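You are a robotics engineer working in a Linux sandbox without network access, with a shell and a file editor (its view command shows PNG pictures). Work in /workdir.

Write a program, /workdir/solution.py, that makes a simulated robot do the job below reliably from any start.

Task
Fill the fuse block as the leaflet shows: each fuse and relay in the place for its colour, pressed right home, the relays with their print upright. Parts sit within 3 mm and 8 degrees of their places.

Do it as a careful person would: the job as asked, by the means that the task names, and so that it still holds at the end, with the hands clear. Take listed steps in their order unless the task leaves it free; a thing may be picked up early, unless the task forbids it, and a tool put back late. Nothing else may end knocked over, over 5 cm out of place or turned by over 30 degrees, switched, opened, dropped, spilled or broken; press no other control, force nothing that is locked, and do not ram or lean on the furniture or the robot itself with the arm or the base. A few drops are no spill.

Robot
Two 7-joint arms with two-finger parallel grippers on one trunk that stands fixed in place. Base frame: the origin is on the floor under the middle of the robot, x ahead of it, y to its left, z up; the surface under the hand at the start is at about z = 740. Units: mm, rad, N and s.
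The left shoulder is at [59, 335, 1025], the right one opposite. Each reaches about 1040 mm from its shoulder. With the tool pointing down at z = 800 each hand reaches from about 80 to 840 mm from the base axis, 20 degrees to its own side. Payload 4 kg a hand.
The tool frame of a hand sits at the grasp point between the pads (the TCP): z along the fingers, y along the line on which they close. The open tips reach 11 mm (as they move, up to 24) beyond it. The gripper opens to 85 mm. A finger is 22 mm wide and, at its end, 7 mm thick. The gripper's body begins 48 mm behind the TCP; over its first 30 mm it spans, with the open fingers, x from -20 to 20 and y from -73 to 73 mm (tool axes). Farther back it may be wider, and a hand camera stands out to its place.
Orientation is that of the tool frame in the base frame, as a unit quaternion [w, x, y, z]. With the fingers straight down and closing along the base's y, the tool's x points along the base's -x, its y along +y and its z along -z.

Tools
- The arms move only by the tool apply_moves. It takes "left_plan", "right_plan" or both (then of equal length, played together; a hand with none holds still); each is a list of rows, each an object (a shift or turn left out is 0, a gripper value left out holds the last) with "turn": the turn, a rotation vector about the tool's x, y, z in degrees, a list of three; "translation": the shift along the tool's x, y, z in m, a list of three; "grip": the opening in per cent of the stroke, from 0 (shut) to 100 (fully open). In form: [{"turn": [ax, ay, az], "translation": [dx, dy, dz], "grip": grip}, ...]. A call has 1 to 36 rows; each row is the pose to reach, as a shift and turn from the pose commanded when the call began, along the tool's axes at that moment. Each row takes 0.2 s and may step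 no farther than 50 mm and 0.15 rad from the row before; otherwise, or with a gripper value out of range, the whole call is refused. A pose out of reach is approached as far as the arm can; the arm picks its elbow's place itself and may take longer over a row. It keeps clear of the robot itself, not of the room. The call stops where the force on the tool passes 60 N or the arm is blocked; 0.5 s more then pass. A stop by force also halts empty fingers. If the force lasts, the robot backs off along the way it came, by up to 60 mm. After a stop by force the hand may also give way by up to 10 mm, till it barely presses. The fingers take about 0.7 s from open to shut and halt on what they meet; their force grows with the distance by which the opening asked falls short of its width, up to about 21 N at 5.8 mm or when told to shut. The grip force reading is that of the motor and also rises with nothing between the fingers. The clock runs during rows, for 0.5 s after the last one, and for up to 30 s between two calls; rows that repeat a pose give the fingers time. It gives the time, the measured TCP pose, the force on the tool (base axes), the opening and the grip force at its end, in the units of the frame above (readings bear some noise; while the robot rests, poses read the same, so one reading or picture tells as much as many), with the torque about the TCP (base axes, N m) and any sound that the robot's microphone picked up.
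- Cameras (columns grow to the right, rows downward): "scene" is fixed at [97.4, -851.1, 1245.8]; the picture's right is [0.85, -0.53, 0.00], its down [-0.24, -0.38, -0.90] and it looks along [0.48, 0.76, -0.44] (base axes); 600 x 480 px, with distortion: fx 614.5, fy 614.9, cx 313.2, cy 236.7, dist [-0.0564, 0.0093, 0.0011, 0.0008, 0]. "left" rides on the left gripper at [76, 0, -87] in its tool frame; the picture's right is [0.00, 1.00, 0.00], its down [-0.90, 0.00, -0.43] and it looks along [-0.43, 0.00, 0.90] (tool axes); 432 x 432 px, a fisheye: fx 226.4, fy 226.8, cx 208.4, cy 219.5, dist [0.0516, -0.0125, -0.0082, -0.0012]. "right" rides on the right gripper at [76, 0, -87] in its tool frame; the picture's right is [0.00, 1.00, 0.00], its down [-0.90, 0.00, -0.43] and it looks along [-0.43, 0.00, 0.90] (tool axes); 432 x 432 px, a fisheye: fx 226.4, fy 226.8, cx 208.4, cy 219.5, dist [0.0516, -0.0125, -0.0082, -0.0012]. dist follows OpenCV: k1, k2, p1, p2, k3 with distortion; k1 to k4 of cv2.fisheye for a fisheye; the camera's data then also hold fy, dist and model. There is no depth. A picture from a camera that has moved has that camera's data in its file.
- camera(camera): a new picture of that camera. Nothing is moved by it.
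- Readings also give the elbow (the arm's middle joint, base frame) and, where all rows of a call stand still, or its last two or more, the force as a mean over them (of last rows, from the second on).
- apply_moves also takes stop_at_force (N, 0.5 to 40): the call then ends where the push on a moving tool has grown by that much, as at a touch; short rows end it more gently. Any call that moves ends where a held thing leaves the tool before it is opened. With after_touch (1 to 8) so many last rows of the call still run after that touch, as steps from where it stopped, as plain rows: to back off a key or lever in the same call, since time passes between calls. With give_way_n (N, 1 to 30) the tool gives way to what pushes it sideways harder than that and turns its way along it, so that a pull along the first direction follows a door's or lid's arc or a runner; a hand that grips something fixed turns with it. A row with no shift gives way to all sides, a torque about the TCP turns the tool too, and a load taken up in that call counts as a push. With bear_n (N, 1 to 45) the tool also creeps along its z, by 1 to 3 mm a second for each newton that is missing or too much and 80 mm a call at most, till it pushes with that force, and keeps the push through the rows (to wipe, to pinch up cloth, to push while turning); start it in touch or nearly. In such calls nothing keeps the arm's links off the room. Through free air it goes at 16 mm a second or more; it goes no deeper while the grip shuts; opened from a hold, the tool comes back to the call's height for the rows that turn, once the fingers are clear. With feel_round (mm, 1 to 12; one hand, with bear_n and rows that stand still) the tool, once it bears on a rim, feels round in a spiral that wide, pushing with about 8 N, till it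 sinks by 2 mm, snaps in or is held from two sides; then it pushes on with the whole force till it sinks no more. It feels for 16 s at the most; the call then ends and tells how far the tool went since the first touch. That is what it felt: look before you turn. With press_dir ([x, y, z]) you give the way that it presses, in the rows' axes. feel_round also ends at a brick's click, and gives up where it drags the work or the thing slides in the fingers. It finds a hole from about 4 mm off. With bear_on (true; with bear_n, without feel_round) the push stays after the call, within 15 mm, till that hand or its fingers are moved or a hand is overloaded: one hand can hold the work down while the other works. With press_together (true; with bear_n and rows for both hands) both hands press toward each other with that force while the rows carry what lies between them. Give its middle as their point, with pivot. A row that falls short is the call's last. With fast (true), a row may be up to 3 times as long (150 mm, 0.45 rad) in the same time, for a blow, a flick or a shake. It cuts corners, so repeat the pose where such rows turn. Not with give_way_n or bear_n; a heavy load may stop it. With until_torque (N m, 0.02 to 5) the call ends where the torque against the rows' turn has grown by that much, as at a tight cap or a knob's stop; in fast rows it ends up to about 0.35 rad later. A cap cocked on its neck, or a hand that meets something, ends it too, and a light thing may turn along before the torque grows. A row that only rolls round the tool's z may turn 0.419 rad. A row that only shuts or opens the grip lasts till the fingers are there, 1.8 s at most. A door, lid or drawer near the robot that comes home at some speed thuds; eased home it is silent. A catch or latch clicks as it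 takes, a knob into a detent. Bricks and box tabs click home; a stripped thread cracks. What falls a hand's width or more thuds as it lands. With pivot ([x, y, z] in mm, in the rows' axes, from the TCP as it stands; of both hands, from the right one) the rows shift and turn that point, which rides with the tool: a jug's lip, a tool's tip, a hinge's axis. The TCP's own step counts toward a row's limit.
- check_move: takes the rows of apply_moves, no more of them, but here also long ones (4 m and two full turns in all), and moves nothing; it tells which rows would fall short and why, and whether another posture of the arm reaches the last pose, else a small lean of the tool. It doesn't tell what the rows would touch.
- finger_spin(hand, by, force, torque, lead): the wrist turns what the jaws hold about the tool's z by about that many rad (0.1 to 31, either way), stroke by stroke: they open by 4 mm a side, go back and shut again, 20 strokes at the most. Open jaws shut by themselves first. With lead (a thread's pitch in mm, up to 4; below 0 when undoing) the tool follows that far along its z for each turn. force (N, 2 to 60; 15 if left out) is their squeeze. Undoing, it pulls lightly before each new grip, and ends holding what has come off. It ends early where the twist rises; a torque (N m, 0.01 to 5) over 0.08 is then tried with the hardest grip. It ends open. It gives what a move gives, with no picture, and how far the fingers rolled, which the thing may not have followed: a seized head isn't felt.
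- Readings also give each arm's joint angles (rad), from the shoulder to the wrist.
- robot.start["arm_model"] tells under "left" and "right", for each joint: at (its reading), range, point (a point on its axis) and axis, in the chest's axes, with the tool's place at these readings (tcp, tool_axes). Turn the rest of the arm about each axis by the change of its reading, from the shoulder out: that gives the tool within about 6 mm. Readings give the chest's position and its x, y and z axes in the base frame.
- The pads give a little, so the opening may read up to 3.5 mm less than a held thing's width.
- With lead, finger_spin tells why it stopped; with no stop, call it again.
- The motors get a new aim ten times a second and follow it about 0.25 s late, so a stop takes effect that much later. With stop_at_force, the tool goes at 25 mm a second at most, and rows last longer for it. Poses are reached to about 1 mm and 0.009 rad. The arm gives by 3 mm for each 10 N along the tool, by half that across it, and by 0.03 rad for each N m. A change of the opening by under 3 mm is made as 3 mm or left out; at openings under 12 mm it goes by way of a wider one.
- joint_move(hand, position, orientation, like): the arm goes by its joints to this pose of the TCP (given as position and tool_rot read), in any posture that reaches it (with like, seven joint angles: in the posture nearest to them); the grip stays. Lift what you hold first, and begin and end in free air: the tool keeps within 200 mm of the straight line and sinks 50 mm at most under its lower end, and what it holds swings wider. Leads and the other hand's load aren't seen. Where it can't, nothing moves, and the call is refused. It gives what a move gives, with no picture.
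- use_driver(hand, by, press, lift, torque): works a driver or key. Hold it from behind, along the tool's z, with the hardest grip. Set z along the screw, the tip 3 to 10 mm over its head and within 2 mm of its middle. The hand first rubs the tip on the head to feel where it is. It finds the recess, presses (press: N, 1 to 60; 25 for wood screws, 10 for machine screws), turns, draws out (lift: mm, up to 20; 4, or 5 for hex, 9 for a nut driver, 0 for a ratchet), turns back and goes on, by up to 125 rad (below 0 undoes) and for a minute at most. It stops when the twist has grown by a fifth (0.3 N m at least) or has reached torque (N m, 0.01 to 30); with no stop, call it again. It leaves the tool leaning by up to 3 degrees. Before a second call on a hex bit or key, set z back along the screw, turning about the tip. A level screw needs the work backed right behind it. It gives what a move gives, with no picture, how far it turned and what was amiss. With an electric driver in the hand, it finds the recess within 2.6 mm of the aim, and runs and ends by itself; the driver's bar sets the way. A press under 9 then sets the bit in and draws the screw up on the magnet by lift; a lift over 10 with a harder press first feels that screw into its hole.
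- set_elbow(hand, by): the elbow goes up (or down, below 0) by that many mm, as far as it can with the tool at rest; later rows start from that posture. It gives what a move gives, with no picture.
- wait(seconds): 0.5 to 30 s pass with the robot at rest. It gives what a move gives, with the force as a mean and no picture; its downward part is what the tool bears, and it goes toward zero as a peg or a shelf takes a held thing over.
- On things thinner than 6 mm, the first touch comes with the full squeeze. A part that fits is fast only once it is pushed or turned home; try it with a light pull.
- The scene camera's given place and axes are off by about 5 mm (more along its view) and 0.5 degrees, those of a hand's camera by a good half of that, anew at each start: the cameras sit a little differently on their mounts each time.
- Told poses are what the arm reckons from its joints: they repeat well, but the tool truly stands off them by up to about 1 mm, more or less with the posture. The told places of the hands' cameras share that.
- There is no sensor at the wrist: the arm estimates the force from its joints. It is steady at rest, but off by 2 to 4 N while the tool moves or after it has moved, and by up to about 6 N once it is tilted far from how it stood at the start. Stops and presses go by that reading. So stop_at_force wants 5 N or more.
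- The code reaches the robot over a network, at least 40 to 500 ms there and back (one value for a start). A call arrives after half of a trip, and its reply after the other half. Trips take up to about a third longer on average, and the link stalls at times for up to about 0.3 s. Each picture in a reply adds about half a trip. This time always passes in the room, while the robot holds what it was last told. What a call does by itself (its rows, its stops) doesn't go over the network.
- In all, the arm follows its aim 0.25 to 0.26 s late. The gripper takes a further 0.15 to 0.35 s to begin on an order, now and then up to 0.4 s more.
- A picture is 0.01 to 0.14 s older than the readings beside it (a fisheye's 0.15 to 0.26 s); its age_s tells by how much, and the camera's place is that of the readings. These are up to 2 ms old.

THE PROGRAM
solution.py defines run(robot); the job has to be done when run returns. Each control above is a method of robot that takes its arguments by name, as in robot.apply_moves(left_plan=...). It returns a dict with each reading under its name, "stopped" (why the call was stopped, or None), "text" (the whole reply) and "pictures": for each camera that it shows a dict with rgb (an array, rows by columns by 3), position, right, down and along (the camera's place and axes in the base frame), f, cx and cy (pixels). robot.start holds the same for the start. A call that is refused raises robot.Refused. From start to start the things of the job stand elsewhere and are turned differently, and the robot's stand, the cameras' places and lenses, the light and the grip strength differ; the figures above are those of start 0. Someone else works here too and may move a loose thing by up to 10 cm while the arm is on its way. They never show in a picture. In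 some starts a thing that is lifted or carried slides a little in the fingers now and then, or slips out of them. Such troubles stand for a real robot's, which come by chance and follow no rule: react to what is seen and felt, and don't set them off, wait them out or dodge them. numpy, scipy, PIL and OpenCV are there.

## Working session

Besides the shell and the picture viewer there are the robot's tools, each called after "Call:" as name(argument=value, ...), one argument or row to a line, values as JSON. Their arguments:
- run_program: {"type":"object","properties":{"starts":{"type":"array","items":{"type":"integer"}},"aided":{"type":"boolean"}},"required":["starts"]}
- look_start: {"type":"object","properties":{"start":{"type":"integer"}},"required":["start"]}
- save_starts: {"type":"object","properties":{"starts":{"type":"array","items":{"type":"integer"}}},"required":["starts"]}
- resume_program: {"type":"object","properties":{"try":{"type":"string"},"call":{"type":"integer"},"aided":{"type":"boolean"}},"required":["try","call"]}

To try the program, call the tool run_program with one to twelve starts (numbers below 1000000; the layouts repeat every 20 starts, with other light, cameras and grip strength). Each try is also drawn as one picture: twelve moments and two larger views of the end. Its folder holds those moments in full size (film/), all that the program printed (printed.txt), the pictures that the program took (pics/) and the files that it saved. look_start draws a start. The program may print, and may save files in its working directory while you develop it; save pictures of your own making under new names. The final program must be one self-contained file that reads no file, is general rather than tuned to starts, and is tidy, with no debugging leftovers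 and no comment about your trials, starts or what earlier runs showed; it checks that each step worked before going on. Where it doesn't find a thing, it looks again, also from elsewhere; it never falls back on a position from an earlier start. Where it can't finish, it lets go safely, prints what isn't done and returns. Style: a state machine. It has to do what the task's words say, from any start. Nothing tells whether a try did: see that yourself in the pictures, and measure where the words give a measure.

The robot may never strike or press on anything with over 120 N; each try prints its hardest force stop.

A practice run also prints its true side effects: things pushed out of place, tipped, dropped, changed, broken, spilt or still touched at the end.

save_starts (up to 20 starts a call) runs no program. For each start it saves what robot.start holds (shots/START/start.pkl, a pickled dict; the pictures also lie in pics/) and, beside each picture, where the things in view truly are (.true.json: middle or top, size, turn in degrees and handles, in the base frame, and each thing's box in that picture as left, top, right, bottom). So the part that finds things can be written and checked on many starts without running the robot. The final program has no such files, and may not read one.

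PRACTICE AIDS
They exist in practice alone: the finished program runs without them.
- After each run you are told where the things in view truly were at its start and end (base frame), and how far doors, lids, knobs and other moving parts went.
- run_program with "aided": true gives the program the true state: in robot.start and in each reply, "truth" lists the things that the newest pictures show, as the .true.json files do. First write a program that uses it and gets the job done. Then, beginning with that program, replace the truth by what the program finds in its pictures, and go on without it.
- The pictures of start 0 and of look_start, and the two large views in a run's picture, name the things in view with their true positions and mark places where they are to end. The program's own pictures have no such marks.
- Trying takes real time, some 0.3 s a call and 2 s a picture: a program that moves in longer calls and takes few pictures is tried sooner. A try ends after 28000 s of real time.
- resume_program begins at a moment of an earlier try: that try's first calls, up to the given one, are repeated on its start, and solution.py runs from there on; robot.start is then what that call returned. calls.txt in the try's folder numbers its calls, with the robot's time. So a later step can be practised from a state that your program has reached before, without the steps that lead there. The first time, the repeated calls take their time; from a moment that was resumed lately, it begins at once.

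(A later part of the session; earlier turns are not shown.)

```bash
cd /workdir && sed -n 1,420p src/p6_job.py
```

```text
# ------------------------------------------------------------------ the job

# Places in the block's frame.
MEETING = np.array([-115.0, 0.0, 28.0])
WORK_AREA = ((-236, 230), (-490, 610))
TABLE_AREA = ((-238, 290), (-496, 660))
MEETING_SLOPE = 30.0
SEAT_HEIGHT = {"fuse": 10.2, "relay": 12.6}
PIN_LENGTH = 12.5
DRAG_PUSH = 10.0
PUSH = 25.0
FIRM_PUSH = 36.0
# Where the pins are set down beside their slots' reckoned place, at one attempt after another.
AIMS = [(0, 0, 0), (0, 0, 0), (3.5, 0, 0), (-3.5, 0, 0), (0, 3.5, 0), (0, -3.5, 0)]
MOST_SETBACKS = 14
MOST_SURVEYS = 3
MOST_STEPS = 700


class Job:
    """The state machine. Each state is a method that does one step, checks it and returns the next state."""

    def __init__(self, robot):
        readings = dict(robot.start)
        self.arms = {hand: Arm(robot, hand, readings) for hand in HANDS}
        self.block = self.sheet = self.block_views = None
        self.blocks, self.tints = {}, {}
        self.offsets = {hand: np.zeros(3) for hand in HANDS}
        self.plan, self.todo, self.put_off, self.filled = [], [], [], {}
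        self.parts, self.stands, self.doubted, self.drags = [], [], [], []
        self.socket = self.part = self.grasp = None
        self.holder = self.held = self.last_place = None
        self.setbacks = self.misses = self.surveys = 0
        self.pressed = False

    def run(self):
        state = self.find_block
        for _ in range(MOST_STEPS):
            try:
                state = state()
            except Trouble as trouble:
                print(f"{state.__name__}: {trouble}")
                self.setbacks += 1
                state = self.recover
            if not state or self.setbacks > MOST_SETBACKS:
                break
        self.finish()

    # ---- what is known

    @property
    def table(self):
        return self.block.pos[2] - BLOCK_HEIGHT

    def over_block(self, x, y, z, camera_heading=0):
        return self.block * Pose([x, y, z], downward(camera_heading))

    def seat(self, socket, hand=None):
        """Pose of a part that is home in this socket, as that hand reckons it."""
        kind, middle = SOCKETS[socket]
        return self.blocks.get(hand, self.block) * Pose(middle + UP * SEAT_HEIGHT[kind], PINS_DOWN)

    def filled_seats(self):
        return [self.seat(socket).pos for socket in self.filled]

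    def inserting(self, socket):
        """The hands that reach this socket with ease, or else the nearer one."""
        tool = Pose(self.seat(socket).pos + UP * 45, downward(0))
        stretch = {hand: arm.chain.stretch(tool) for hand, arm in self.arms.items()}
        return [hand for hand in HANDS if stretch[hand] <= max(EASY_STRETCH + 8, min(stretch.values()))]

    def low_solids(self):
        """The block with what is in it, and the stands."""
        seated = [Part(colour, self.seat(socket)) for socket, colour in self.filled.items()]
        return ([(self.block, box) for box in BLOCK_BOXES] + solids_of(seated)
                + [(pose, model.body) for model, pose in self.stands])

    def fixed_solids(self):
        return self.low_solids() + [(self.sheet, SHEET_BOX)]

    def loose_solids(self, but=None):
        return solids_of(part for part in self.parts if part is not but)

    def best_grasp(self, part):
        """The cheapest way to get this part on its way to the socket in work; None if there is none."""
        fixed, loose = self.fixed_solids(), self.loose_solids(but=part)
        grasps = plan_grasps(part, self.arms, self.inserting(self.socket), fixed + loose, self.table)
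        tried = [way for place, way in self.drags if np.linalg.norm(place - part.pose.pos) < 10]
        return (min(grasps, key=lambda grasp: grasp.cost, default=None)
                or plan_drag(part, self.arms, fixed, loose, self.is_handy, tried))

    def urgency(self, part):
        """A part that is clearly seen is taken first, above all if it lies in the way on the block."""
        on_block = box_distance(self.block.local(part.pose.pos)[:2], BLOCK_BOXES[0][:2]) < 0
        return (part.score > SURE_SCORE) * (1 + 20 * on_block)

    def is_handy(self, place):
        """Whether this place is well within the work area, and well within an arm's reach."""
        tools = [Pose(place + UP * 20 + 15 * level(way), downward(0)) for way in range(0, 360, 90)]
        return (box_distance(self.block.local(place)[:2], WORK_AREA) < -35
                and any(all(map(arm.reaches, tools)) for arm in self.arms.values()))

    def meeting_rots(self, taker):
        """The tool's orientations at the meeting place: of the hand that holds the head, and of the other."""
        ahead = self.block.rot[:, 0]
        along = self.block.rot @ about("x", SIDE[taker] * MEETING_SLOPE) @ (0, -SIDE[taker], 0)
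        down = SIDE[taker] * np.cross(ahead, along)
        return np.array([ahead, np.cross(along, ahead), along]).T, np.array([along, np.cross(down, along), down]).T

    def laying_rot(self):
        """The tool's orientation for laying the held part down: tilted, if the part would be left on its edge or its head."""
        side = SIDE[self.holder.hand]
        for tilt, turn in ((0, 180 * (self.held.rot[0, 2] < -0.8)), (35, 0), (35, -90 * side), (58, -90 * side)):
            rot = self.block.rot @ about("x", -side * tilt) @ downward(turn)
            _, face_up, pins_up = rot[2] @ self.held.rot
            if abs(face_up) > 0.5 if self.part.kind == "fuse" else pins_up < 0.6:
                break
        return rot

    def tick_off(self):
        """Count the socket in work as filled and return the next state."""
        self.todo.remove((self.socket, self.part.colour))
        self.filled[self.socket] = self.part.colour
        self.setbacks = self.misses = self.surveys = 0
        self.pressed = False
        return self.choose

    # ---- looking

    def view_from(self, arm, pose, opening=STROKE):
        arm.go(arm.chain.within_reach(pose), opening)
        return arm.look()

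    def sight(self, view):
        return Sight(view, self.tints[view.hand], self.block)

    def sights_of_held(self, *views):
        """Sights of the held part, leaving out what the holder's nearer finger hides from the other camera."""
        arm = self.holder
        if arm.opening < 4:
            raise Trouble("the part has slipped out of the fingers")
        for view in views:
            if view.hand != arm.hand:
                nearer = np.sign(arm.pose.local(view.camera.pos)[1])
                view.cover(arm.pose, [box for box in finger_boxes(arm.opening) if nearer * sum(box[1]) > 0])
        return [self.sight(view) for view in views]

    def look_over(self, hand, x_range, y_range):
        """Sights that cover a part of the table, given in the block's frame. They vary with each new attempt."""
        def spread(low, high):
            return np.linspace(low, high, math.ceil(abs(high - low) / 140) + 1)

        arm, sights = self.working(hand), []
        height = 100 - 15 * ((self.surveys + self.setbacks // 2) % 2)
        for index, y in enumerate(spread(*np.add(y_range, (60, -60))[::SIDE[hand]])):
            beside_leaflet = abs(y - self.block.local(self.sheet.pos)[1]) > 320
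            xs = spread(*np.clip(np.add(x_range, (35, -170)), -200, 120 if beside_leaflet else 60))
            sights += [self.sight(self.view_from(arm, self.over_block(x, y, height))) for x in xs[::(-1) ** index]]
        return sights

    def take_stock(self, sights, ranges, with_stands):
        """Replace what is known of a part of the table by what these sights show."""
        area = plane_grid(self.block * Pose([0, 0, -BLOCK_HEIGHT]), *ranges, 2.0)
        if with_stands:
            self.stands = find_stands(sights, area)
        wanted = box_distance(self.sheet.local(area), SHEET_BOX) > 0
        for socket in self.filled:
            wanted &= box_distance(self.seat(socket).local(area) * (1, 1, 0), PARTS[SOCKETS[socket][0]].body) > 4
        counts = collections.Counter(colour for _, colour in self.todo)
        found = [part for part in find_parts(sights, area, wanted, counts, self.filled_seats(), self.doubted)
                 if box_distance(self.block.local(part.pose.pos), BLOCK_BOXES[0]) > part.size.min() / 2 - 5]
        elsewhere = [part for part in self.parts if box_distance(self.block.local(part.pose.pos)[:2], ranges) > -10]
        self.parts = best_parts(found + elsewhere, counts)

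    # ---- handling

    def park(self, hand):
        arm = self.arms[hand]
        spot = self.over_block(-130, 410 * SIDE[hand], 110)
        if self.block.local(arm.aim.pos)[1] * SIDE[hand] < 380 or arm.headroom(arm.aim) < 30:
            arm.go(arm.chain.within_reach(Pose(spot.pos, arm.aim.rot) if arm.aim.rot[2, 2] < -0.85 else spot))

    def working(self, hand):
        """This hand's arm, once the other one is out of its way."""
        self.park(OTHER[hand])
        return self.arms[hand]

    def take(self, arm, pose):
        """Shut the fingers on the part, which is at this pose, and check that they hold it. Return its pose in the tool."""
        held = arm.pose.inverse() * pose
        across = int(np.argmax(np.abs(held.rot[1])))
        if abs(arm.grip(0) - self.part.size[across]) > 3.5:
            self.doubted.append(pose.pos)
            raise Trouble(f"the fingers shut to {arm.opening} mm on the {self.part}")
        square = turned_onto(held.rot[:, across], [0, np.sign(held.rot[1, across]), 0])
        return Pose(held.pos * (1, 0, 1), square @ held.rot)

    def hold(self, arm, held):
        """Note that this arm holds the part, at this pose in its tool's frame."""
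        self.holder, self.held = arm, held
        arm.load = list(held(self.part.model.outline))

    def carry(self, tool):
        """Bring the hand that holds the part to this pose."""
        self.working(self.holder.hand).carry(tool, Ground(self.low_solids() + self.loose_solids(), self.table))

    def let_go(self):
        arm, self.holder = self.holder, None
        arm.load = []
        arm.grip(arm.opening + 9)

    def set_down(self, lowest):
        """Lower the held part till it rests or the tool is this low, and leave it there."""
        arm = self.holder
        arm.touch(arm.aim.at_height(lowest), 6)
        self.let_go()
        arm.draw_back(50)

    def push_home(self):
        """Press on the part in the socket in work with the shut fingers; tell whether it is felt right home."""
        arm = self.working(self.inserting(self.socket)[0])
        top = self.seat(self.socket, arm.hand).pos + UP * self.part.size[2] / 2
        tool = Pose(top + UP * tip_reach(0), self.block.rot @ downward(0))
        self.last_place = top
        arm.go(tool.shifted(UP * 25), opening=0)
        felt = arm.feel_down(tool, 4)
        if felt and felt < tool.pos[2] + 8:
            arm.bear(FIRM_PUSH)
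        proud = arm.pose.pos[2] - tool.pos[2]
        arm.rise(60)
        note("pressed", proud)
        return abs(proud) < 3

    # ---- states

    def find_block(self):
        """Find the block in the pictures, then feel the height of its top."""
        arm = self.arms["right"]
        block = find_block([each.look() for each in self.arms.values()], NOMINAL_TABLE)
        for x, y in ((430, -100), (430, 40), (430, -300), (320, -100)):
            if block:
                break
            block = find_block([self.view_from(arm, Pose([x, y, NOMINAL_TABLE + 220], downward(0)))], NOMINAL_TABLE)
        if not block:
            raise Trouble("the block wasn't found")
        self.block = block
        for each in self.arms.values():
            each.front, each.middle = block.pos[0] + 45, block.pos[1]
        views = [self.view_from(self.working("right"), self.over_block(-60, -30, 140 - 20 * (self.setbacks % 3)))]
        rough = find_block(views, NOMINAL_TABLE)
        block = rough and fit_block(views, rough, range(len(SOCKETS)), reach=6)
        if not block:
            raise Trouble("the block's sockets weren't found")
        self.block = block
        arm.go(self.over_block(0, -83, 50), opening=0)
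        felt = arm.feel_down(self.over_block(0, -83, tip_reach(0)), 19)
        if not felt:
            raise Trouble("the block's top wasn't felt")
        self.block = block.at_height(felt - tip_reach(0))
        for each in self.arms.values():
            each.table = self.table
        arm.rise(40)
        return self.calibrate

    def calibrate(self):
        """Measure a hand camera's mounting, and the block's place as that arm reckons it."""
        hand = "left" if self.sheet else "right"
        arm, side = self.working(hand), SIDE[hand]
        poses = [(-60, 60 * side, 70, 0), (-60, -10 * side, 130, 0),
                 (0, 100 * side, 140, -90 * side), (0, 130 * side, 80, -90 * side), (-10, 30 * side, 75, -90 * side)]
        views = [self.view_from(arm, self.over_block(*pose).shifted([-12 * (self.setbacks % 3), 0, 0])) for pose in poses]
        block = self.block
        for reach in (12, 3):
            fitted = fit_block(views, block, range(len(SOCKETS)), arm.mount_error, reach)
            if not fitted:
                raise Trouble(f"the {hand} camera shows too few sockets")
            block, arm.mount_error = fitted
            for view in views:
                view.correct(arm.mount_error)
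        self.block = self.blocks[hand] = block
        self.tints[hand] = table_tint(views, block)
        self.block_views = views
        return self.survey if self.sheet else self.read_leaflet

    def read_leaflet(self):
        """Read which colour goes into which socket, and in what order."""
        arm, views = self.arms["right"], list(self.block_views)
        sheet = find_leaflet(views, self.block)
        middle = self.block.local(sheet.pos)[1] if sheet else 0.0
        for x, ys in ((90, (60, -70, -200)), (70, (-260, -130, 0, 130))):
            tilted = about("y", -35) @ downward(90)
            views += [self.view_from(arm, self.block * Pose([x, middle + y, 150], tilted)) for y in ys]
            sheet = find_leaflet(views[2:], self.block)
            plan = sheet and read_leaflet(views[5:], sheet)
            if plan:
                self.sheet, self.plan, self.todo = sheet, plan, list(plan)
                print("to fill:", ", ".join(f"{socket} {colour}" for socket, colour in plan))
                return self.calibrate
        raise Trouble("the leaflet couldn't be read")

    def survey(self):
        """Look over the whole table for the stands and the loose parts."""
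        x_range, (low, high) = ranges = TABLE_AREA if self.surveys > 1 else WORK_AREA
        sights = self.look_over("left", x_range, (30, high - 60)) + self.look_over("right", x_range, (low, 20))
        self.take_stock(sights, ranges, with_stands=True)
        return self.choose

    def search(self):
        """Look around the place where the part in work was last seen or held."""
        middle = self.block.local(self.last_place)
        ranges = [np.clip(middle[axis] + np.array([-140, 140]), *TABLE_AREA[axis]) for axis in (0, 1)]
        hand = min(HANDS, key=lambda hand: self.arms[hand].chain.stretch(Pose(self.last_place, downward(0))))
        self.take_stock(self.look_over(hand, *ranges), ranges, with_stands=False)
        return self.choose

    def choose(self):
        """Take the leaflet's next step: its socket that is harder to reach, and the handiest part for that."""
        if not self.todo:
            return self.check_all
        colour = self.todo[0][1]
        sockets = [socket for socket, wanted in self.todo if wanted == colour]
        parts = [part for part in self.parts if part.colour == colour]
        for socket, part in itertools.product(sockets, parts):
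            in_slots = part.pins[2] < -0.9 and np.linalg.norm(part.pose.pos - self.seat(socket).pos - 2 * UP) < 6
            if in_slots and not self.pressed:
                self.socket, self.part = socket, part
                self.parts.remove(part)
                return self.press
        self.socket = min(sockets, key=lambda socket: len(self.inserting(socket)))
        options = [(grasp, part) for part in parts if (grasp := self.best_grasp(part))]
        if options:
            self.grasp, self.part = min(options, key=lambda option: option[0].cost - self.urgency(option[1]))
            return self.approach
        print(f"no {colour} {kind_of(colour)} is known that can be taken")
        if self.surveys:
            self.doubted = []
        self.surveys += 1
        return self.survey if self.surveys <= MOST_SURVEYS else self.pass_over

    def pass_over(self):
        """Go on without the step that can't be done now. It is tried once more at the end."""
        step = self.todo.pop(0)
        if step not in self.put_off:
            self.put_off.append(step)
            self.todo.append(step)
        self.setbacks = self.surveys = 0
        return self.choose

    def approach(self):
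        """Look at the part from close by, to see that it is still there and exactly how it lies."""
        grasp = self.grasp
        self.last_place = self.part.pose.pos
        arm = self.working(grasp.hand)
        above = grasp.tool.shifted(UP * 50)
        first = viewpoint_beside(above, grasp.opening, arm, self.fixed_solids() + self.loose_solids(but=self.part))
        sights = [self.sight(self.view_from(arm, first, grasp.opening))]
        arm.move(above)
        sights.append(self.sight(arm.look()))
        part = confirm_part(self.part, sights, self.table, self.filled_seats())
        if not part:
            self.doubted.append(self.last_place)
            raise Trouble(f"the {self.part} isn't where it was")
        self.parts[self.parts.index(self.part)] = part
        self.part, self.grasp = part, self.best_grasp(part)
        if not self.grasp:
            raise Trouble(f"there is no room to take the {part}")
        if self.grasp.hand != grasp.hand or np.linalg.norm(self.grasp.tool.pos - grasp.tool.pos) > 25:
            return self.approach
        start = self.grasp.tool.shifted(-40 * self.grasp.tool.rot[:, 2])
        (arm.move if turn_between(arm.aim, start) < 20 else arm.go)(start, opening=self.grasp.opening)
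        return self.drag if self.grasp.use == "drag" else self.pick

    def pick(self):
        """Go down over the part, grip it and lift it."""
        grasp, arm = self.grasp, self.arms[self.grasp.hand]
        arm.touch(grasp.tool)
        if np.linalg.norm(arm.pose.pos - grasp.tool.pos) > 2.5:
            raise Trouble("the fingers didn't get down beside the part")
        self.hold(arm, self.take(arm, self.part.pose))
        self.parts.remove(self.part)
        arm.draw_back(25)
        if grasp.use == "insert":
            return self.show if self.part.kind == "relay" or self.setbacks else self.insert
        return self.hand_over if grasp.use == "pass" else self.lay_down

    def drag(self):
        """Slide the part out of a tight place under the shut fingers."""
        drag, arm = self.grasp, self.arms[self.grasp.hand]
        felt = arm.feel_down(drag.tool, 6)
        if not felt:
            self.doubted.append(self.part.pose.pos)
            raise Trouble(f"the {self.part} wasn't felt")
        if felt > drag.tool.pos[2] + 7:
            raise Trouble("the fingers met something on their way down")
        start = arm.pose.pos
        self.drags.append((self.part.pose.pos, heading(drag.shifts[:3][-1])))
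        arm.bear(DRAG_PUSH, *map(arm.aim.shifted, drag.shifts))
        slid = arm.pose.pos - start
        if slid[2] < -6:
            raise Trouble(f"the fingers slid off the {self.part}")
        arm.rise(55)
        self.part.pose = self.part.pose.shifted(slid * (1, 1, 0))
        return self.choose

    def lay_down(self):
        """Lay the part on a free place in front of the block, where both hands reach it."""
        arm, rot, solids = self.holder, self.laying_rot(), self.fixed_solids() + self.loose_solids()
        points = np.vstack([self.held(self.part.model.outline), hand_points(round(arm.opening) + 9)]) @ rot.T
        offset = -(rot @ self.held.pos) * (1, 1, 0) - UP * points[:, 2].min()

        def merit(spot):
            stretch = max(each.chain.stretch(Pose(spot + UP * 60, downward(0))) for each in self.arms.values())
            return (clearance((spot + UP * 4)[None], solids) + 4 * min(8, clearance(spot + offset + points, solids))
                    + 100 * arm.reaches(Pose(spot + offset, rot)) - 0.5 * max(0, stretch - 660)
                    - 0.05 * np.linalg.norm(spot - self.block(MEETING)))

        spots = plane_grid(self.block * Pose([0, 0, -BLOCK_HEIGHT]), (-160, -100), (-165, 165), 15.0)
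        self.last_place = max(spots.reshape(-1, 3), key=merit)
```

```bash
cd /workdir && sed -n 420,570p src/p6_job.py
```

```text
        self.last_place = max(spots.reshape(-1, 3), key=merit)
        tool = Pose(self.last_place + offset, rot)
        self.carry(tool.shifted(UP * 30))
        self.set_down(tool.pos[2] + 0.5)
        return self.search

    def hand_over(self):
        """The other hand takes the part by its head."""
        giver, taker = self.holder, self.arms[OTHER[self.holder.hand]]
        taker_rot, giver_rot = self.meeting_rots(taker.hand)
        self.last_place = meeting = self.block(MEETING)
        width = self.part.size[1]
        self.carry(Pose(meeting - giver_rot @ self.held.pos, giver_rot))
        taker.go(Pose(meeting - 220 * taker_rot[:, 2], taker_rot))
        taker.move(Pose(meeting - 75 * taker_rot[:, 2], taker_rot), opening=width + 14)
        self.hold(giver, fit_held(self.part, giver.pose, self.held, self.sights_of_held(taker.look(), giver.look())))
        pose = giver.pose * self.held
        if pose.rot[:, 2] @ taker_rot[:, 2] < math.cos(math.radians(18)):
            return self.lay_down
        rot = turned_onto(taker_rot[:, 2], pose.rot[:, 2]) @ taker_rot
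        tool = Pose(pose.pos + rot[:, 2] * (HEAD_DEPTH - tip_reach(width)), rot)
        for aside in (0, 2.5, -2.5):
            goal = tool.shifted(aside * rot[:, 0])
            taker.move(goal.shifted(-26 * rot[:, 2]))
            if not taker.touch(goal, 7) or np.linalg.norm(taker.pose.pos - goal.pos) < 2:
                break
        else:
            raise Trouble("the hands didn't meet")
        held = self.take(taker, pose)
        self.let_go()
        self.hold(taker, held)
        giver.draw_back(35)
        return self.inspect

    def show(self):
        """Hold the part out under the other hand's camera."""
        holder, viewer = self.holder, self.arms[OTHER[self.holder.hand]]
        holder_rot, viewer_rot = self.meeting_rots(holder.hand)
        self.last_place = meeting = self.block(MEETING)
        self.carry(Pose(meeting - holder_rot @ self.held.pos, holder_rot))
        viewer.go(Pose(meeting - 60 * viewer_rot[:, 2] + (0, 130 * SIDE[viewer.hand], 20), viewer_rot))
        viewer.move(Pose(meeting - 60 * viewer_rot[:, 2], viewer_rot), opening=45)
        return self.inspect

    def inspect(self):
        """See how the part sits in the fingers that hold its head, and which way round a relay is."""
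        holder, viewer = self.holder, self.arms[OTHER[self.holder.hand]]
        first = viewer.look()
        viewer.move(viewer.aim * Pose([40, 0, 25]))
        sights = self.sights_of_held(first, viewer.look())
        held = fit_held(self.part, holder.pose, self.held, sights)
        if self.part.kind == "relay":
            roll = find_roll(self.part, holder.pose * held, sights, 0.06 * (self.misses % 3))
            held = held * Pose(rot=about("z", roll))
        self.hold(holder, held)
        return self.insert if held.rot[2, 2] > math.cos(math.radians(20)) else self.lay_down

    def insert(self):
        """Feel the pins into their slots and push. The part is let go only once it has gone in."""
        arm = self.holder
        if self.part.kind == "fuse" and self.held.rot[0, 0] < 0:
            self.hold(arm, self.held * Pose(rot=about("z", 180)))
        seat = self.seat(self.socket, arm.hand)
        home = seat.shifted(self.offsets[arm.hand]) * self.held.inverse()
        start = home.shifted(UP * (PIN_LENGTH + 4) + AIMS[self.misses % len(AIMS)])
        self.last_place, self.pressed = seat.pos, False
        self.carry(start.shifted(UP * 6))
        arm.move(start)
        snapped = "snap" in arm.bear(PUSH, feel_round=4).get("heard", "")
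        if snapped:
            self.offsets[arm.hand] += 0.5 * (arm.pose.pos - home.pos) * (1, 1, 0)
        elif arm.pose.pos[2] > home.pos[2] + 7:
            print(f"the {self.part} didn't go into its socket")
            self.misses += 1
            self.setbacks += 1
            arm.rise(45)
            return self.show if self.misses % 3 else self.lay_down
        self.let_go()
        arm.rise(55)
        return self.verify if snapped else self.press

    def verify(self):
        """See that the part that has snapped home stands in its socket; in doubt, feel for it."""
        arm = min(self.arms.values(), key=lambda arm: np.linalg.norm(arm.pose.pos - self.last_place))
        self.part.pose = self.seat(self.socket, arm.hand)
        seated = is_seated(self.part, self.sight(arm.look()), self.blocks[arm.hand], self.socket)
        return self.tick_off() if seated else self.press

    def press(self):
        """Press the part right home."""
        self.pressed = True
        if not self.push_home():
            raise Trouble(f"the {self.part} isn't home")
        return self.tick_off()

    def check_all(self):
        """Look over the filled block once more, and feel for each part that isn't plainly seen in its socket."""
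        sights = [self.sight(self.view_from(self.working(hand), self.over_block(-70, y, 75)))
                  for hand, y in (("left", 87), ("left", 10), ("right", -83))]
        for socket, colour in list(self.filled.items()):
            sight = min(sights, key=lambda sight: np.linalg.norm(sight.view.camera.pos - self.seat(socket).pos))
            self.socket, self.part = socket, Part(colour, self.seat(socket, sight.view.hand))
            if not is_seated(self.part, sight, self.blocks[sight.view.hand], socket) and not self.push_home():
                self.todo.append((socket, self.filled.pop(socket)))
                raise Trouble(f"the {self.part} is no longer home")
        return None

    def recover(self):
        """Free the hands, put down what is held, and look again."""
        for arm in sorted(self.arms.values(), key=lambda arm: arm is self.holder):
            if arm.headroom(arm.pose) < 10:
                if arm is not self.holder and arm.squeeze > 10:
                    arm.grip(arm.opening + 9)
                arm.aim = arm.pose
                with contextlib.suppress(Trouble):
                    arm.draw_back(55)
        if self.holder and self.holder.grip(0) < 4:
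            self.last_place = self.holder.pose.at_height(self.table).pos
            self.let_go()
        if len(self.blocks) < 2:
            return self.find_block
        if self.holder:
            return self.lay_down
        if not self.todo:
            return self.check_all
        return self.survey if self.setbacks % 4 == 0 or self.last_place is None else self.search

    def finish(self):
        """Put down what is still held, take the hands clear and tell what isn't done."""
        steps = [lambda: self.holder and self.lay_down(), lambda: self.holder and self.set_down(self.table + 20)]
        for step in steps + [functools.partial(self.park, hand) for hand in HANDS if self.block]:
            try:
                step()
            except Trouble as trouble:
                print(f"finish: {trouble}")
        missing = [f"the {colour} {kind_of(colour)} of socket {socket}" for socket, colour in self.plan if socket not in self.filled]
        if not self.plan:
            print("not done: the block and its leaflet weren't made out, so nothing is filled")
        elif missing:
            print("not done:", ", ".join(missing))
        else:
            print("done: every socket is filled")


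def run(robot):
    Job(robot).run()
```

```bash
cd /workdir && cat src/p1_base.py
```

```text
"""Fill a fuse block as its leaflet shows, with two arms and their hand cameras.

Lengths are in mm, forces in N, angles in degrees (joint angles in rad).
"""
import collections
import contextlib
import functools
import heapq
import itertools
import math
from typing import NamedTuple

import cv2
import numpy as np
from scipy import ndimage
from scipy.optimize import least_squares, linear_sum_assignment, minimize
from scipy.spatial.transform import Rotation

HANDS = ("left", "right")
OTHER = {"left": "right", "right": "left"}
SIDE = {"left": 1, "right": -1}
UP = np.array([0.0, 0.0, 1.0])
NOMINAL_TABLE = 740.0


class Trouble(Exception):
    """A step did not work out as planned."""


class Refusal(Trouble):
    """The robot would not make a move."""


# ------------------------------------------------------------------ geometry

def about(axis, degrees):
    """Rotation matrix about the x, y or z axis."""
    c, s = math.cos(math.radians(degrees)), math.sin(math.radians(degrees))
    i, j = {"x": (1, 2), "y": (2, 0), "z": (0, 1)}[axis]
    rot = np.eye(3)
    rot[i, i], rot[i, j], rot[j, i], rot[j, j] = c, -s, s, c
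    return rot


def from_rotvec(vector):
    return cv2.Rodrigues(np.asarray(vector, float))[0]


def to_rotvec(rot):
    return Rotation.from_matrix(rot).as_rotvec()


def turned_onto(vector, goal):
    """The least rotation that turns a vector into the goal's direction."""
    return Rotation.align_vectors(goal, vector)[0].as_matrix()


def heading(vector):
    return math.degrees(math.atan2(vector[1], vector[0]))


def wrap(degrees, period=360.0):
    return (degrees + period / 2) % period - period / 2


def level(degrees):
    """Level unit vector with this heading."""
    return about("z", degrees)[:, 0]


def downward(camera_heading):
    """Tool orientation with the fingers down and the camera standing out toward this heading."""
    return about("z", camera_heading) @ np.diag([1.0, -1.0, -1.0])


class Pose:
    """A place and an orientation; pose * other chains them, pose(points) carries points along."""

    def __init__(self, pos=(0, 0, 0), rot=None):
        self.pos = np.array(pos, float)
        self.rot = np.eye(3) if rot is None else np.array(rot, float)

    def __call__(self, points):
        return np.asarray(points, float) @ self.rot.T + self.pos

    def __mul__(self, other):
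        return Pose(self(other.pos), self.rot @ other.rot)

    def inverse(self):
        return Pose(-self.rot.T @ self.pos, self.rot.T)

    def local(self, points):
        return (np.asarray(points, float) - self.pos) @ self.rot

    def shifted(self, shift):
        return Pose(self.pos + shift, self.rot)

    def at_height(self, z):
        return Pose([self.pos[0], self.pos[1], z], self.rot)

    def nudged(self, step):
        """Moved along and turned about its own axes by six numbers (mm, degrees)."""
        return self * Pose(step[:3], from_rotvec(np.radians(step[3:])))


def turn_between(pose, other):
    return math.degrees(np.linalg.norm(to_rotvec(pose.rot.T @ other.rot)))


def corners(box):
    """The eight corners of a box given as ((x0, x1), (y0, y1), (z0, z1)); with more values, all their combinations."""
    return np.array(list(itertools.product(*box)), float)


def box_distance(points, box):
    """Distance of points from a box, below zero inside it."""
    box = np.asarray(box, float)
    beyond = np.abs(points - box.mean(1)) - np.ptp(box, 1) / 2
    return np.linalg.norm(beyond.clip(0), axis=-1) + beyond.max(-1).clip(None, 0)


def surface_points(box, spacing):
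    points = corners([np.linspace(low, high, math.ceil((high - low) / spacing) + 1) for low, high in box])
    return points[box_distance(points, box) > -0.01]


# ------------------------------------------------------------------ gripper

STROKE = 85.0
HAND_BOXES = [((-20, 20), (-45, 45), (-78, -48)), ((-45, 45), (-30, 30), (-330, -78)),
              ((-30, 30), (-45, 45), (-330, -78)), ((45, 108), (-28, 28), (-128, -62))]


def tip_reach(opening):
    """How far the fingertips reach beyond the TCP at this opening."""
    return math.sqrt(57.2 ** 2 - (opening / 2 - 5.3) ** 2) - 33.3


def finger_boxes(opening):
    """Pads, their backs and the links of both fingers, in the tool frame."""
    half, tip = opening / 2, tip_reach(opening)
    one = [((-11, 11), (half, half + 7.5), (tip - 38, tip)),
           ((-8, 8), (half, half + 14), (tip - 38, tip - 5)),
           ((-19, 19), (half - 1, half + 18), (tip - 50, tip - 38)),
           ((-14, 14), (half, half + 34), (tip - 56, tip - 38))]
    return one + [(x, (-y[1], -y[0]), z) for x, y, z in one]


@functools.cache
def hand_points(opening):
    """Points on the hand's surface in the tool frame, closest together on the fingertips."""
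    boxes = finger_boxes(opening) + HAND_BOXES
    fine, coarse = (np.vstack([surface_points(box, spacing) for box in some])
                    for some, spacing in ((boxes[:8], 4.0), (boxes, 20.0)))
    return np.vstack([fine[fine[:, 2] > tip_reach(opening) - 9.5], coarse])


# ------------------------------------------------------------------ pictures

class View:
    """A hand camera's picture, with the tool's pose and the camera's place on the tool."""

    def __init__(self, picture, arm):
        self.rgb = np.ascontiguousarray(picture["rgb"])
        self.focal = float(picture["f"]), float(picture.get("fy", picture["f"]))
        self.centre = float(picture["cx"]), float(picture["cy"])
        self.dist = [float(term) for term in picture["dist"]]
        axes = np.array([picture["right"], picture["down"], picture["along"]], float).T
        self.told = Pose(picture["position"], Rotation.from_matrix(axes).as_matrix())
        self.hand, self.tool, self.opening = arm.hand, arm.pose, arm.opening
        self.correct(arm.mount_error)

    def correct(self, mount_error):
        """Take the camera's mounting error into account and mark what the gripper hides."""
        self.camera = self.told.nudged(mount_error)
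        v, u = np.indices(self.rgb.shape[:2])
        self.clear = (np.hypot(u - self.centre[0], v - self.centre[1]) < 1.11 * self.focal[0]).astype(np.uint8)
        half, tip = self.opening / 2, tip_reach(self.opening)
        body = [((-20, 20), (-40, 40), (-75, -47))]
        for side in (-1, 1):
            body += [((-20, 20), sorted((side * near, side * far)), (-75, tip - depth))
                     for near, far, depth in ((half - 3, half + 40, 50), (min(half, 25) - 3, 75, 62))]
        self.cover(self.tool, finger_boxes(self.opening) + body)

    def silhouette(self, points):
        """Mask of the pixels within the outline of these points."""
        mask = np.zeros_like(self.clear)
        cv2.fillConvexPoly(mask, cv2.convexHull(np.round(self.project(points)).astype(np.int32)), 1)
        return cv2.dilate(mask, np.ones((5, 5), np.uint8)) > 0

    def cover(self, pose, boxes):
        """Mark what these boxes hide."""
        for box in boxes:
            self.clear[self.silhouette(pose(corners([(low, (low + high) / 2, high) for low, high in box])))] = 0

    def through_lens(self, x, y, z):
        """Pixel columns and rows of points given in the camera's frame."""
        radius = np.sqrt(x * x + y * y) + 1e-9
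        angle = np.minimum(np.arctan2(radius, z), 1.6)
        squared, (k1, k2, k3, k4) = angle * angle, self.dist
        scale = angle * (1 + squared * (k1 + squared * (k2 + squared * (k3 + squared * k4)))) / radius
        return x * scale * self.focal[0] + self.centre[0], y * scale * self.focal[1] + self.centre[1]

    def project(self, points, camera=None):
        """Pixel places of points given in the base frame."""
        return np.stack(self.through_lens(*np.moveaxis((camera or self.camera).local(points), -1, 0)), -1)

    def sample(self, points):
        """The colours at a grid of points, and whether the gripper leaves each in sight."""
        places = self.project(points).astype(np.float32)
        return cv2.remap(self.rgb, places, None, cv2.INTER_LINEAR), cv2.remap(self.clear, places, None, cv2.INTER_NEAREST) > 0


def plane_grid(pose, x_range, y_range, step):
    """Points of a pose's xy plane; rows run along its x, columns along its y."""
    x = np.arange(x_range[0], x_range[1] + step / 2, step)
    y = np.arange(y_range[0], y_range[1] + step / 2, step)
    return pose.pos + x[:, None, None] * pose.rot[:, 0] + y[None, :, None] * pose.rot[:, 1]


# ------------------------------------------------------------------ arms

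LEAST_STRETCH = 256.0
EASY_STRETCH = 700.0
FULL_STRETCH = 724.0
FARTHEST_ACROSS = 190.0
TALLEST_THING = 59.0
CARRY_ROOM = 10.0


class Ground:
    """How high things stand at each place on the table, with a margin around them.

    It is nowhere lower than a lying relay, since loose parts may have been moved.
    """

    def __init__(self, solids, table):
        heights = np.full((300, 500), table + 28, np.float32)
        for points in sorted((pose(corners(box)) for pose, box in solids), key=lambda points: points[:, 2].max()):
            cv2.fillConvexPoly(heights, cv2.convexHull(self._cells(points)), max(points[:, 2].max(), table + 28))
        self.heights = cv2.dilate(heights, np.ones((7, 7)))

    @staticmethod
    def _cells(points):
        return np.round(points[:, 1::-1] / 4 + (250, 0)).clip(0, (499, 299)).astype(np.int32)

    def room(self, points):
        """Least height of these points over the ground."""
        columns, rows = self._cells(points).T
        return (points[:, 2] - self.heights[rows, columns]).min()


class Chain:
    """An arm's kinematics, used to choose postures with the elbow up and in line with the hand."""

    def __init__(self, model, chest):
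        self.at = np.array(model["at"])
        self.limit = np.array(model["range"])
        self.points = chest(model["point"])
        self.axes = np.array(model["axis"]) @ chest.rot.T
        self.tool = chest * Pose(model["tcp"], Rotation.from_matrix(np.array(model["tool_axes"]).T).as_matrix())
        self.shoulder = self.points[1]
        self.wrist_length = np.linalg.norm(self.tool.pos - self.points[5])

    def forward(self, angles):
        """The tool's pose at these joint angles, and its Jacobian (mm and rad for each rad)."""
        carry, points, axes = Pose(), [], []
        for point, axis, turn in zip(self.points, self.axes, angles - self.at):
            points.append(carry(point))
            axes.append(carry.rot @ axis)
            rot = from_rotvec(axis * turn)
            carry = carry * Pose(point - rot @ point, rot)
        tool = carry * self.tool
        return tool, np.vstack([np.cross(axes, tool.pos - np.array(points)).T, np.array(axes).T])

    def wrist(self, pose):
        """The way from the shoulder to the wrist with the tool at this pose."""
        return pose.pos - pose.rot[:, 2] * self.wrist_length - self.shoulder

    def stretch(self, pose):
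        return np.linalg.norm(self.wrist(pose))

    def spans(self, pose):
        """Whether the pose is neither too near for the elbow nor too far."""
        return LEAST_STRETCH < self.stretch(pose) < FULL_STRETCH

    def within_reach(self, pose):
        """This pose, shifted level toward or away from the shoulder as far as is needed to reach it."""
        way = level(heading(self.wrist(pose))) * (1 if self.stretch(pose) < EASY_STRETCH else -1)
        return next(filter(self.spans, (pose.shifted(way * far) for far in range(0, 400, 5))), pose)

    def solve(self, pose, angles, pull=0.0):
        """Joint angles near these that reach the pose, clear of the joints' ends; None if none do.

        The pull brings the elbow in line with the hand.
        """
        margin = np.array([0.3, 0.3, 0.3, 0.1, 0.3, 0.2, 0.3])
        low, high = self.limit[:, 0] + margin, self.limit[:, 1] - margin
        weight = np.array([1, 1, 1, 300, 300, 300.0])
        for _ in range(25):
            tool, jacobian = self.forward(angles)
            miss = np.r_[pose.pos - tool.pos, to_rotvec(pose.rot @ tool.rot.T)] * weight
            excess = np.clip(angles, low, high) - angles
            rows = np.vstack([jacobian * weight[:, None], np.diag(60.0 * (excess != 0)), pull * np.eye(7)[2], 2 * np.eye(7)])
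            step = np.linalg.lstsq(rows, np.r_[miss, 60 * excess, -pull * angles[2], np.zeros(7)], rcond=None)[0]
            angles = angles + step / max(1.0, np.abs(step).max() / 0.6)
            if np.abs(step).max() < 0.003:
                break
        return angles if np.linalg.norm(miss) < 4 and np.abs(excess).max() < 0.1 else None

    def posture(self, pose, now):
        """Joint angles that reach the pose with the elbow up and the wrist bent the usual way, near to now."""
        swing = math.radians(heading(self.wrist(pose))) * np.sign(self.axes[0][2])
        best, best_cost = None, math.inf
        for forearm, roll in itertools.product((0.0, -1.3, 1.3), (-2.0, 0.0, 2.0)):
            angles = self.solve(pose, np.array([swing, 0.7, 0.0, 1.5, forearm, 1.0, roll]), pull=5)
            if angles is not None and angles[5] > 0:
                cost = 4 * abs(angles[2]) + abs(angles[4]) + 0.15 * np.abs(angles - now).sum()
                if cost < best_cost:
                    best, best_cost = angles, cost
            if best_cost < 1.2:
                break
        if best is None:
            raise Trouble(f"the arm has no posture for {np.round(pose.pos)}")
        return best


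class Arm:
    """One arm with its gripper and camera. It keeps track of the commanded pose, which rows start from."""

    def __init__(self, robot, hand, readings):
        self.robot, self.hand, self.readings = robot, hand, readings
        chest = Pose(readings["chest position"], np.array(readings["chest axes"]).T)
        self.chain = Chain(readings["arm_model"][hand], chest)
        self.mount_error = np.zeros(6)
        self.table, self.front, self.middle = NOMINAL_TABLE, math.inf, 0.0
        self.aim = self.pose
        self.load = []

    @property
    def pose(self):
        w, x, y, z = self.readings[self.hand + "_tool_rot"]
        return Pose(self.readings[self.hand + "_position"], Rotation.from_quat([x, y, z, w]).as_matrix())

    @property
    def opening(self):
        return self.readings[self.hand + "_opening"]

    @property
    def squeeze(self):
        return self.readings[self.hand + "_finger_force"]

    @property
    def angles(self):
        return np.array(self.readings[self.hand + "_joint angles"])

    def reaches(self, pose):
        """Whether the pose and the air over it are in reach, and not so far across that the other arm is in the way."""
        return (self.chain.spans(pose) and self.chain.spans(pose.shifted(UP * 45))
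                and (self.middle - pose.pos[1]) * SIDE[self.hand] < FARTHEST_ACROSS)

    def _call(self, control, goal, **arguments):
        """Use a control of the robot that is to bring the tool to the goal, and return its reply."""
        try:
            reply = control(**arguments)
        except self.robot.Refused as refusal:
            raise Refusal(f"a move of the {self.hand} arm was refused: {refusal}") from refusal
        self.readings.update(reply)
        stopped = reply["stopped"] or ""
        if not stopped:
            self.aim = goal
        elif "measured" in stopped or turn_between(self.pose, goal) > 2:
            self.aim = self.pose
        else:
            self.aim = Pose(self.pose.pos, goal.rot)
        if "left the tool" in stopped:
            raise Trouble("the part has slipped out of the fingers")
        return reply

    def _unhindered(self, reply):
        if reply["stopped"]:
            raise Trouble(f"the {self.hand} arm was stopped: {reply['stopped']}")

    def _play(self, poses, opening=None, **options):
        """Send these poses as one call's rows and return the reply."""
        rows = []
        for pose in poses:
            step = self.aim.inverse() * pose
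            rows.append({"translation": (step.pos / 1000).tolist(), "turn": np.degrees(to_rotvec(step.rot)).tolist()})
            if opening is not None:
                rows[-1]["grip"] = float(np.clip(100 * opening / STROKE, 0, 100))
        return self._call(self.robot.apply_moves, poses[-1], **{self.hand + "_plan": rows}, **options)

    def _lines(self, goals, step):
        """Poses in straight lines from here by way of the goals, at most this step apart."""
        poses = []
        for start, goal in zip((self.aim, *goals), goals):
            turn = to_rotvec(start.rot.T @ goal.rot)
            count = math.ceil(max(np.linalg.norm(goal.pos - start.pos) / step, np.linalg.norm(turn) / 0.12) - 0.01)
            poses += [Pose(start.pos + (goal.pos - start.pos) * k / count, start.rot @ from_rotvec(turn * k / count))
                      for k in range(1, count + 1)]
        return poses

    def move(self, *goals, opening=None, step=40.0):
        """Go through free air, straight from goal to goal, and come to rest."""
        for _ in range(2):
            poses = [*self._lines(goals, step), goals[-1]]
            for first in range(0, len(poses), 36):
                self._unhindered(self._play(poses[first:first + 36], opening))
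            miss = np.linalg.norm(self.pose.pos - goals[-1].pos)
            if miss > 2:
                self.aim = self.pose
            if miss < 4:
                return
            goals = goals[-1:]
        raise Trouble(f"the {self.hand} arm fell short of its goal")

    def rise(self, by):
        self.move(self.chain.within_reach(self.aim.shifted(UP * by)), step=25)

    def draw_back(self, by):
        """Go back along the fingers."""
        self.move(self.chain.within_reach(self.aim * Pose([0, 0, -by])), step=20)

    def touch(self, goal, force=8.0):
        """Go straight toward the goal till the force has grown by so much; tell whether it did."""
        poses = self._lines([goal], 4.0)
        return any(self._play(poses[first:first + 36], stop_at_force=force)["stopped"]
                   for first in range(0, len(poses), 36))

    def bear(self, force, *goals, **options):
        """Push along the fingers with this force, standing still or sliding slowly along the goals; return the reply.

        A slide ends early where it doesn't fit into one call.
        """
        poses = self._lines(goals, 3.0)[:34] or [self.aim] * 5
        return self._play(poses + poses[-1:] * 2, bear_n=force, **options)

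    def feel_down(self, expected, beyond):
        """The tool's height where the fingers meet something, at the expected pose or a little beyond; else None.

        The hand may spring back from a touch, so one that seems too high is repeated.
        """
        goal = expected.shifted(-UP * beyond)
        if not self.touch(goal, 6):
            return None
        first = self.pose.pos[2]
        if first > expected.pos[2] + 2:
            self.rise(6)
            self.touch(goal, 6)
        return min(first, self.pose.pos[2])

    def grip(self, opening):
        """Drive the fingers to this opening and return the one that they reach."""
        self._play([self.aim], opening)
        return self.opening

    def outline(self, pose):
        """Points of the hand and its load, with the tool at this pose."""
        return pose(np.vstack([hand_points(0), hand_points(round(self.opening)), *self.load]))

    def headroom(self, pose):
        """How far over the tallest things on the table the hand is, with the tool at this pose."""
        return self.outline(pose)[:, 2].min() - self.table - TALLEST_THING

    def raised(self, pose):
        """This pose, raised into free air."""
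        return self.chain.within_reach(pose.shifted(UP * max(0, 37 - self.headroom(pose))))

    def go(self, goal, opening=None):
        """Go to a pose by way of the free air over the things on the table and in front of the leaflet.

        A shift is made in straight lines; a turn or a change of posture is made by the joints.
        """
        def way_out(pose):
            return [self.raised(pose), self.raised(pose.shifted([min(0, self.front - pose.pos[0]), 0, 0]))]

        leaving, coming = way_out(self.aim), way_out(goal)[::-1]
        change = np.abs(self.chain.posture(goal, self.angles) - self.angles)
        if turn_between(self.aim, goal) > 20 or (change[2::2] > (0.45, 1.3, 1.3)).any():
            if np.linalg.norm(leaving[-1].pos - self.aim.pos) > 3:
                self.move(*leaving)
            self.travel(coming[0], self.chain.posture(coming[0], self.angles))
            leaving = []
        elif np.linalg.norm(goal.pos - self.aim.pos) < 20:
            leaving = coming = []
        if np.linalg.norm(self.aim.pos - goal.pos) > 0.5 or (opening is not None and abs(opening - self.opening) > 3):
            self.move(*leaving, *coming, goal, opening=opening)

    def _joint_way(self, like):
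        """The poses that the tool passes when the joints go straight to these angles."""
        return [self.chain.forward(angles)[0] for angles in np.linspace(self.angles, like, 13)]

    def _by_joints(self, goal, like):
        x, y, z, w = Rotation.from_matrix(goal.rot).as_quat().tolist()
        self._unhindered(self._call(self.robot.joint_move, goal, hand=self.hand, position=goal.pos.tolist(),
                                    orientation=[w, x, y, z], like=like.tolist()))

    def travel(self, goal, like, splits=3):
        """Go by the joints to a pose in free air and its posture; in shorter legs where the tool would sag or swing wide."""
        way = self._joint_way(like)
        places = np.array([pose.pos for pose in way])
        swing = places - np.linspace(places[0], places[-1], len(way))
        direct = (min(self.headroom(pose) for pose in way) > 15
                  and swing[:, 2].min() > -30 and np.linalg.norm(swing, axis=1).max() < 110
                  and places[:, 0].max() < max(self.front, *places[[0, -1], 0]) + 15)
        if direct or not splits:
            try:
                self._by_joints(goal, like)
                return
            except Refusal:
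                if not splits:
                    raise
        halfway = self.raised(Pose((places[0] + places[-1]) / 2 - UP * swing[:, 2].min() / 4, way[6].rot))
        between = self.chain.solve(halfway, (self.angles + like) / 2)
        self.travel(halfway, self.chain.posture(halfway, like) if between is None else between, splits - 1)
        self.travel(goal, like, splits - 1)

    def _skimming(self, ground, *goals):
        """Poses from here by way of the goals, each as low as the ground and a gentle slope allow."""
        poses = [self.aim, *self._lines(goals, 20)]
        least = np.array([pose.pos[2] - ground.room(self.outline(pose)) + CARRY_ROOM for pose in poses])
        apart = np.abs(np.subtract.outer(range(len(poses)), range(len(poses))))
        heights = (least - 10 * (apart - 1).clip(0)).max(1)
        return [self.chain.within_reach(pose.at_height(z)) for pose, z in zip(poses, heights)]

    def carry(self, goal, ground):
        """Bring the load to a pose low over the ground, so that it can't fall far.

        It crosses the table with the fingers down. A large turn is made first, by the joints so that the elbow
        stays up, and away from the table's edge and the leaflet.
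        """
        first, last = (Pose(pose.pos, turned_onto(pose.rot[:, 2], -UP) @ pose.rot) for pose in (self.aim, goal))
        first.pos[0] = np.clip(first.pos[0], self.front - 160, self.front)
        like = self.chain.posture(last, self.angles)
        if abs(like[6] - self.chain.posture(first, self.angles)[6]) > 0.8 or turn_between(self.aim, first) > 25:
            self.move(*self._skimming(ground, first), step=24)
            swing = heading(self.chain.wrist(last)) - heading(self.chain.wrist(first))
            first = Pose(self.aim.pos, about("z", -swing) @ last.rot)
            like = self.chain.posture(first, like)
            lack = CARRY_ROOM - min(ground.room(self.outline(pose)) for pose in self._joint_way(like))
            if lack > 3:
                self.rise(lack)
            self._by_joints(Pose(self.aim.pos, first.rot), like)
        self.move(*self._skimming(ground, first, last, goal), goal, step=24)

    def look(self):
        return View(self.robot.camera(camera=self.hand)["pictures"][self.hand], self)
```

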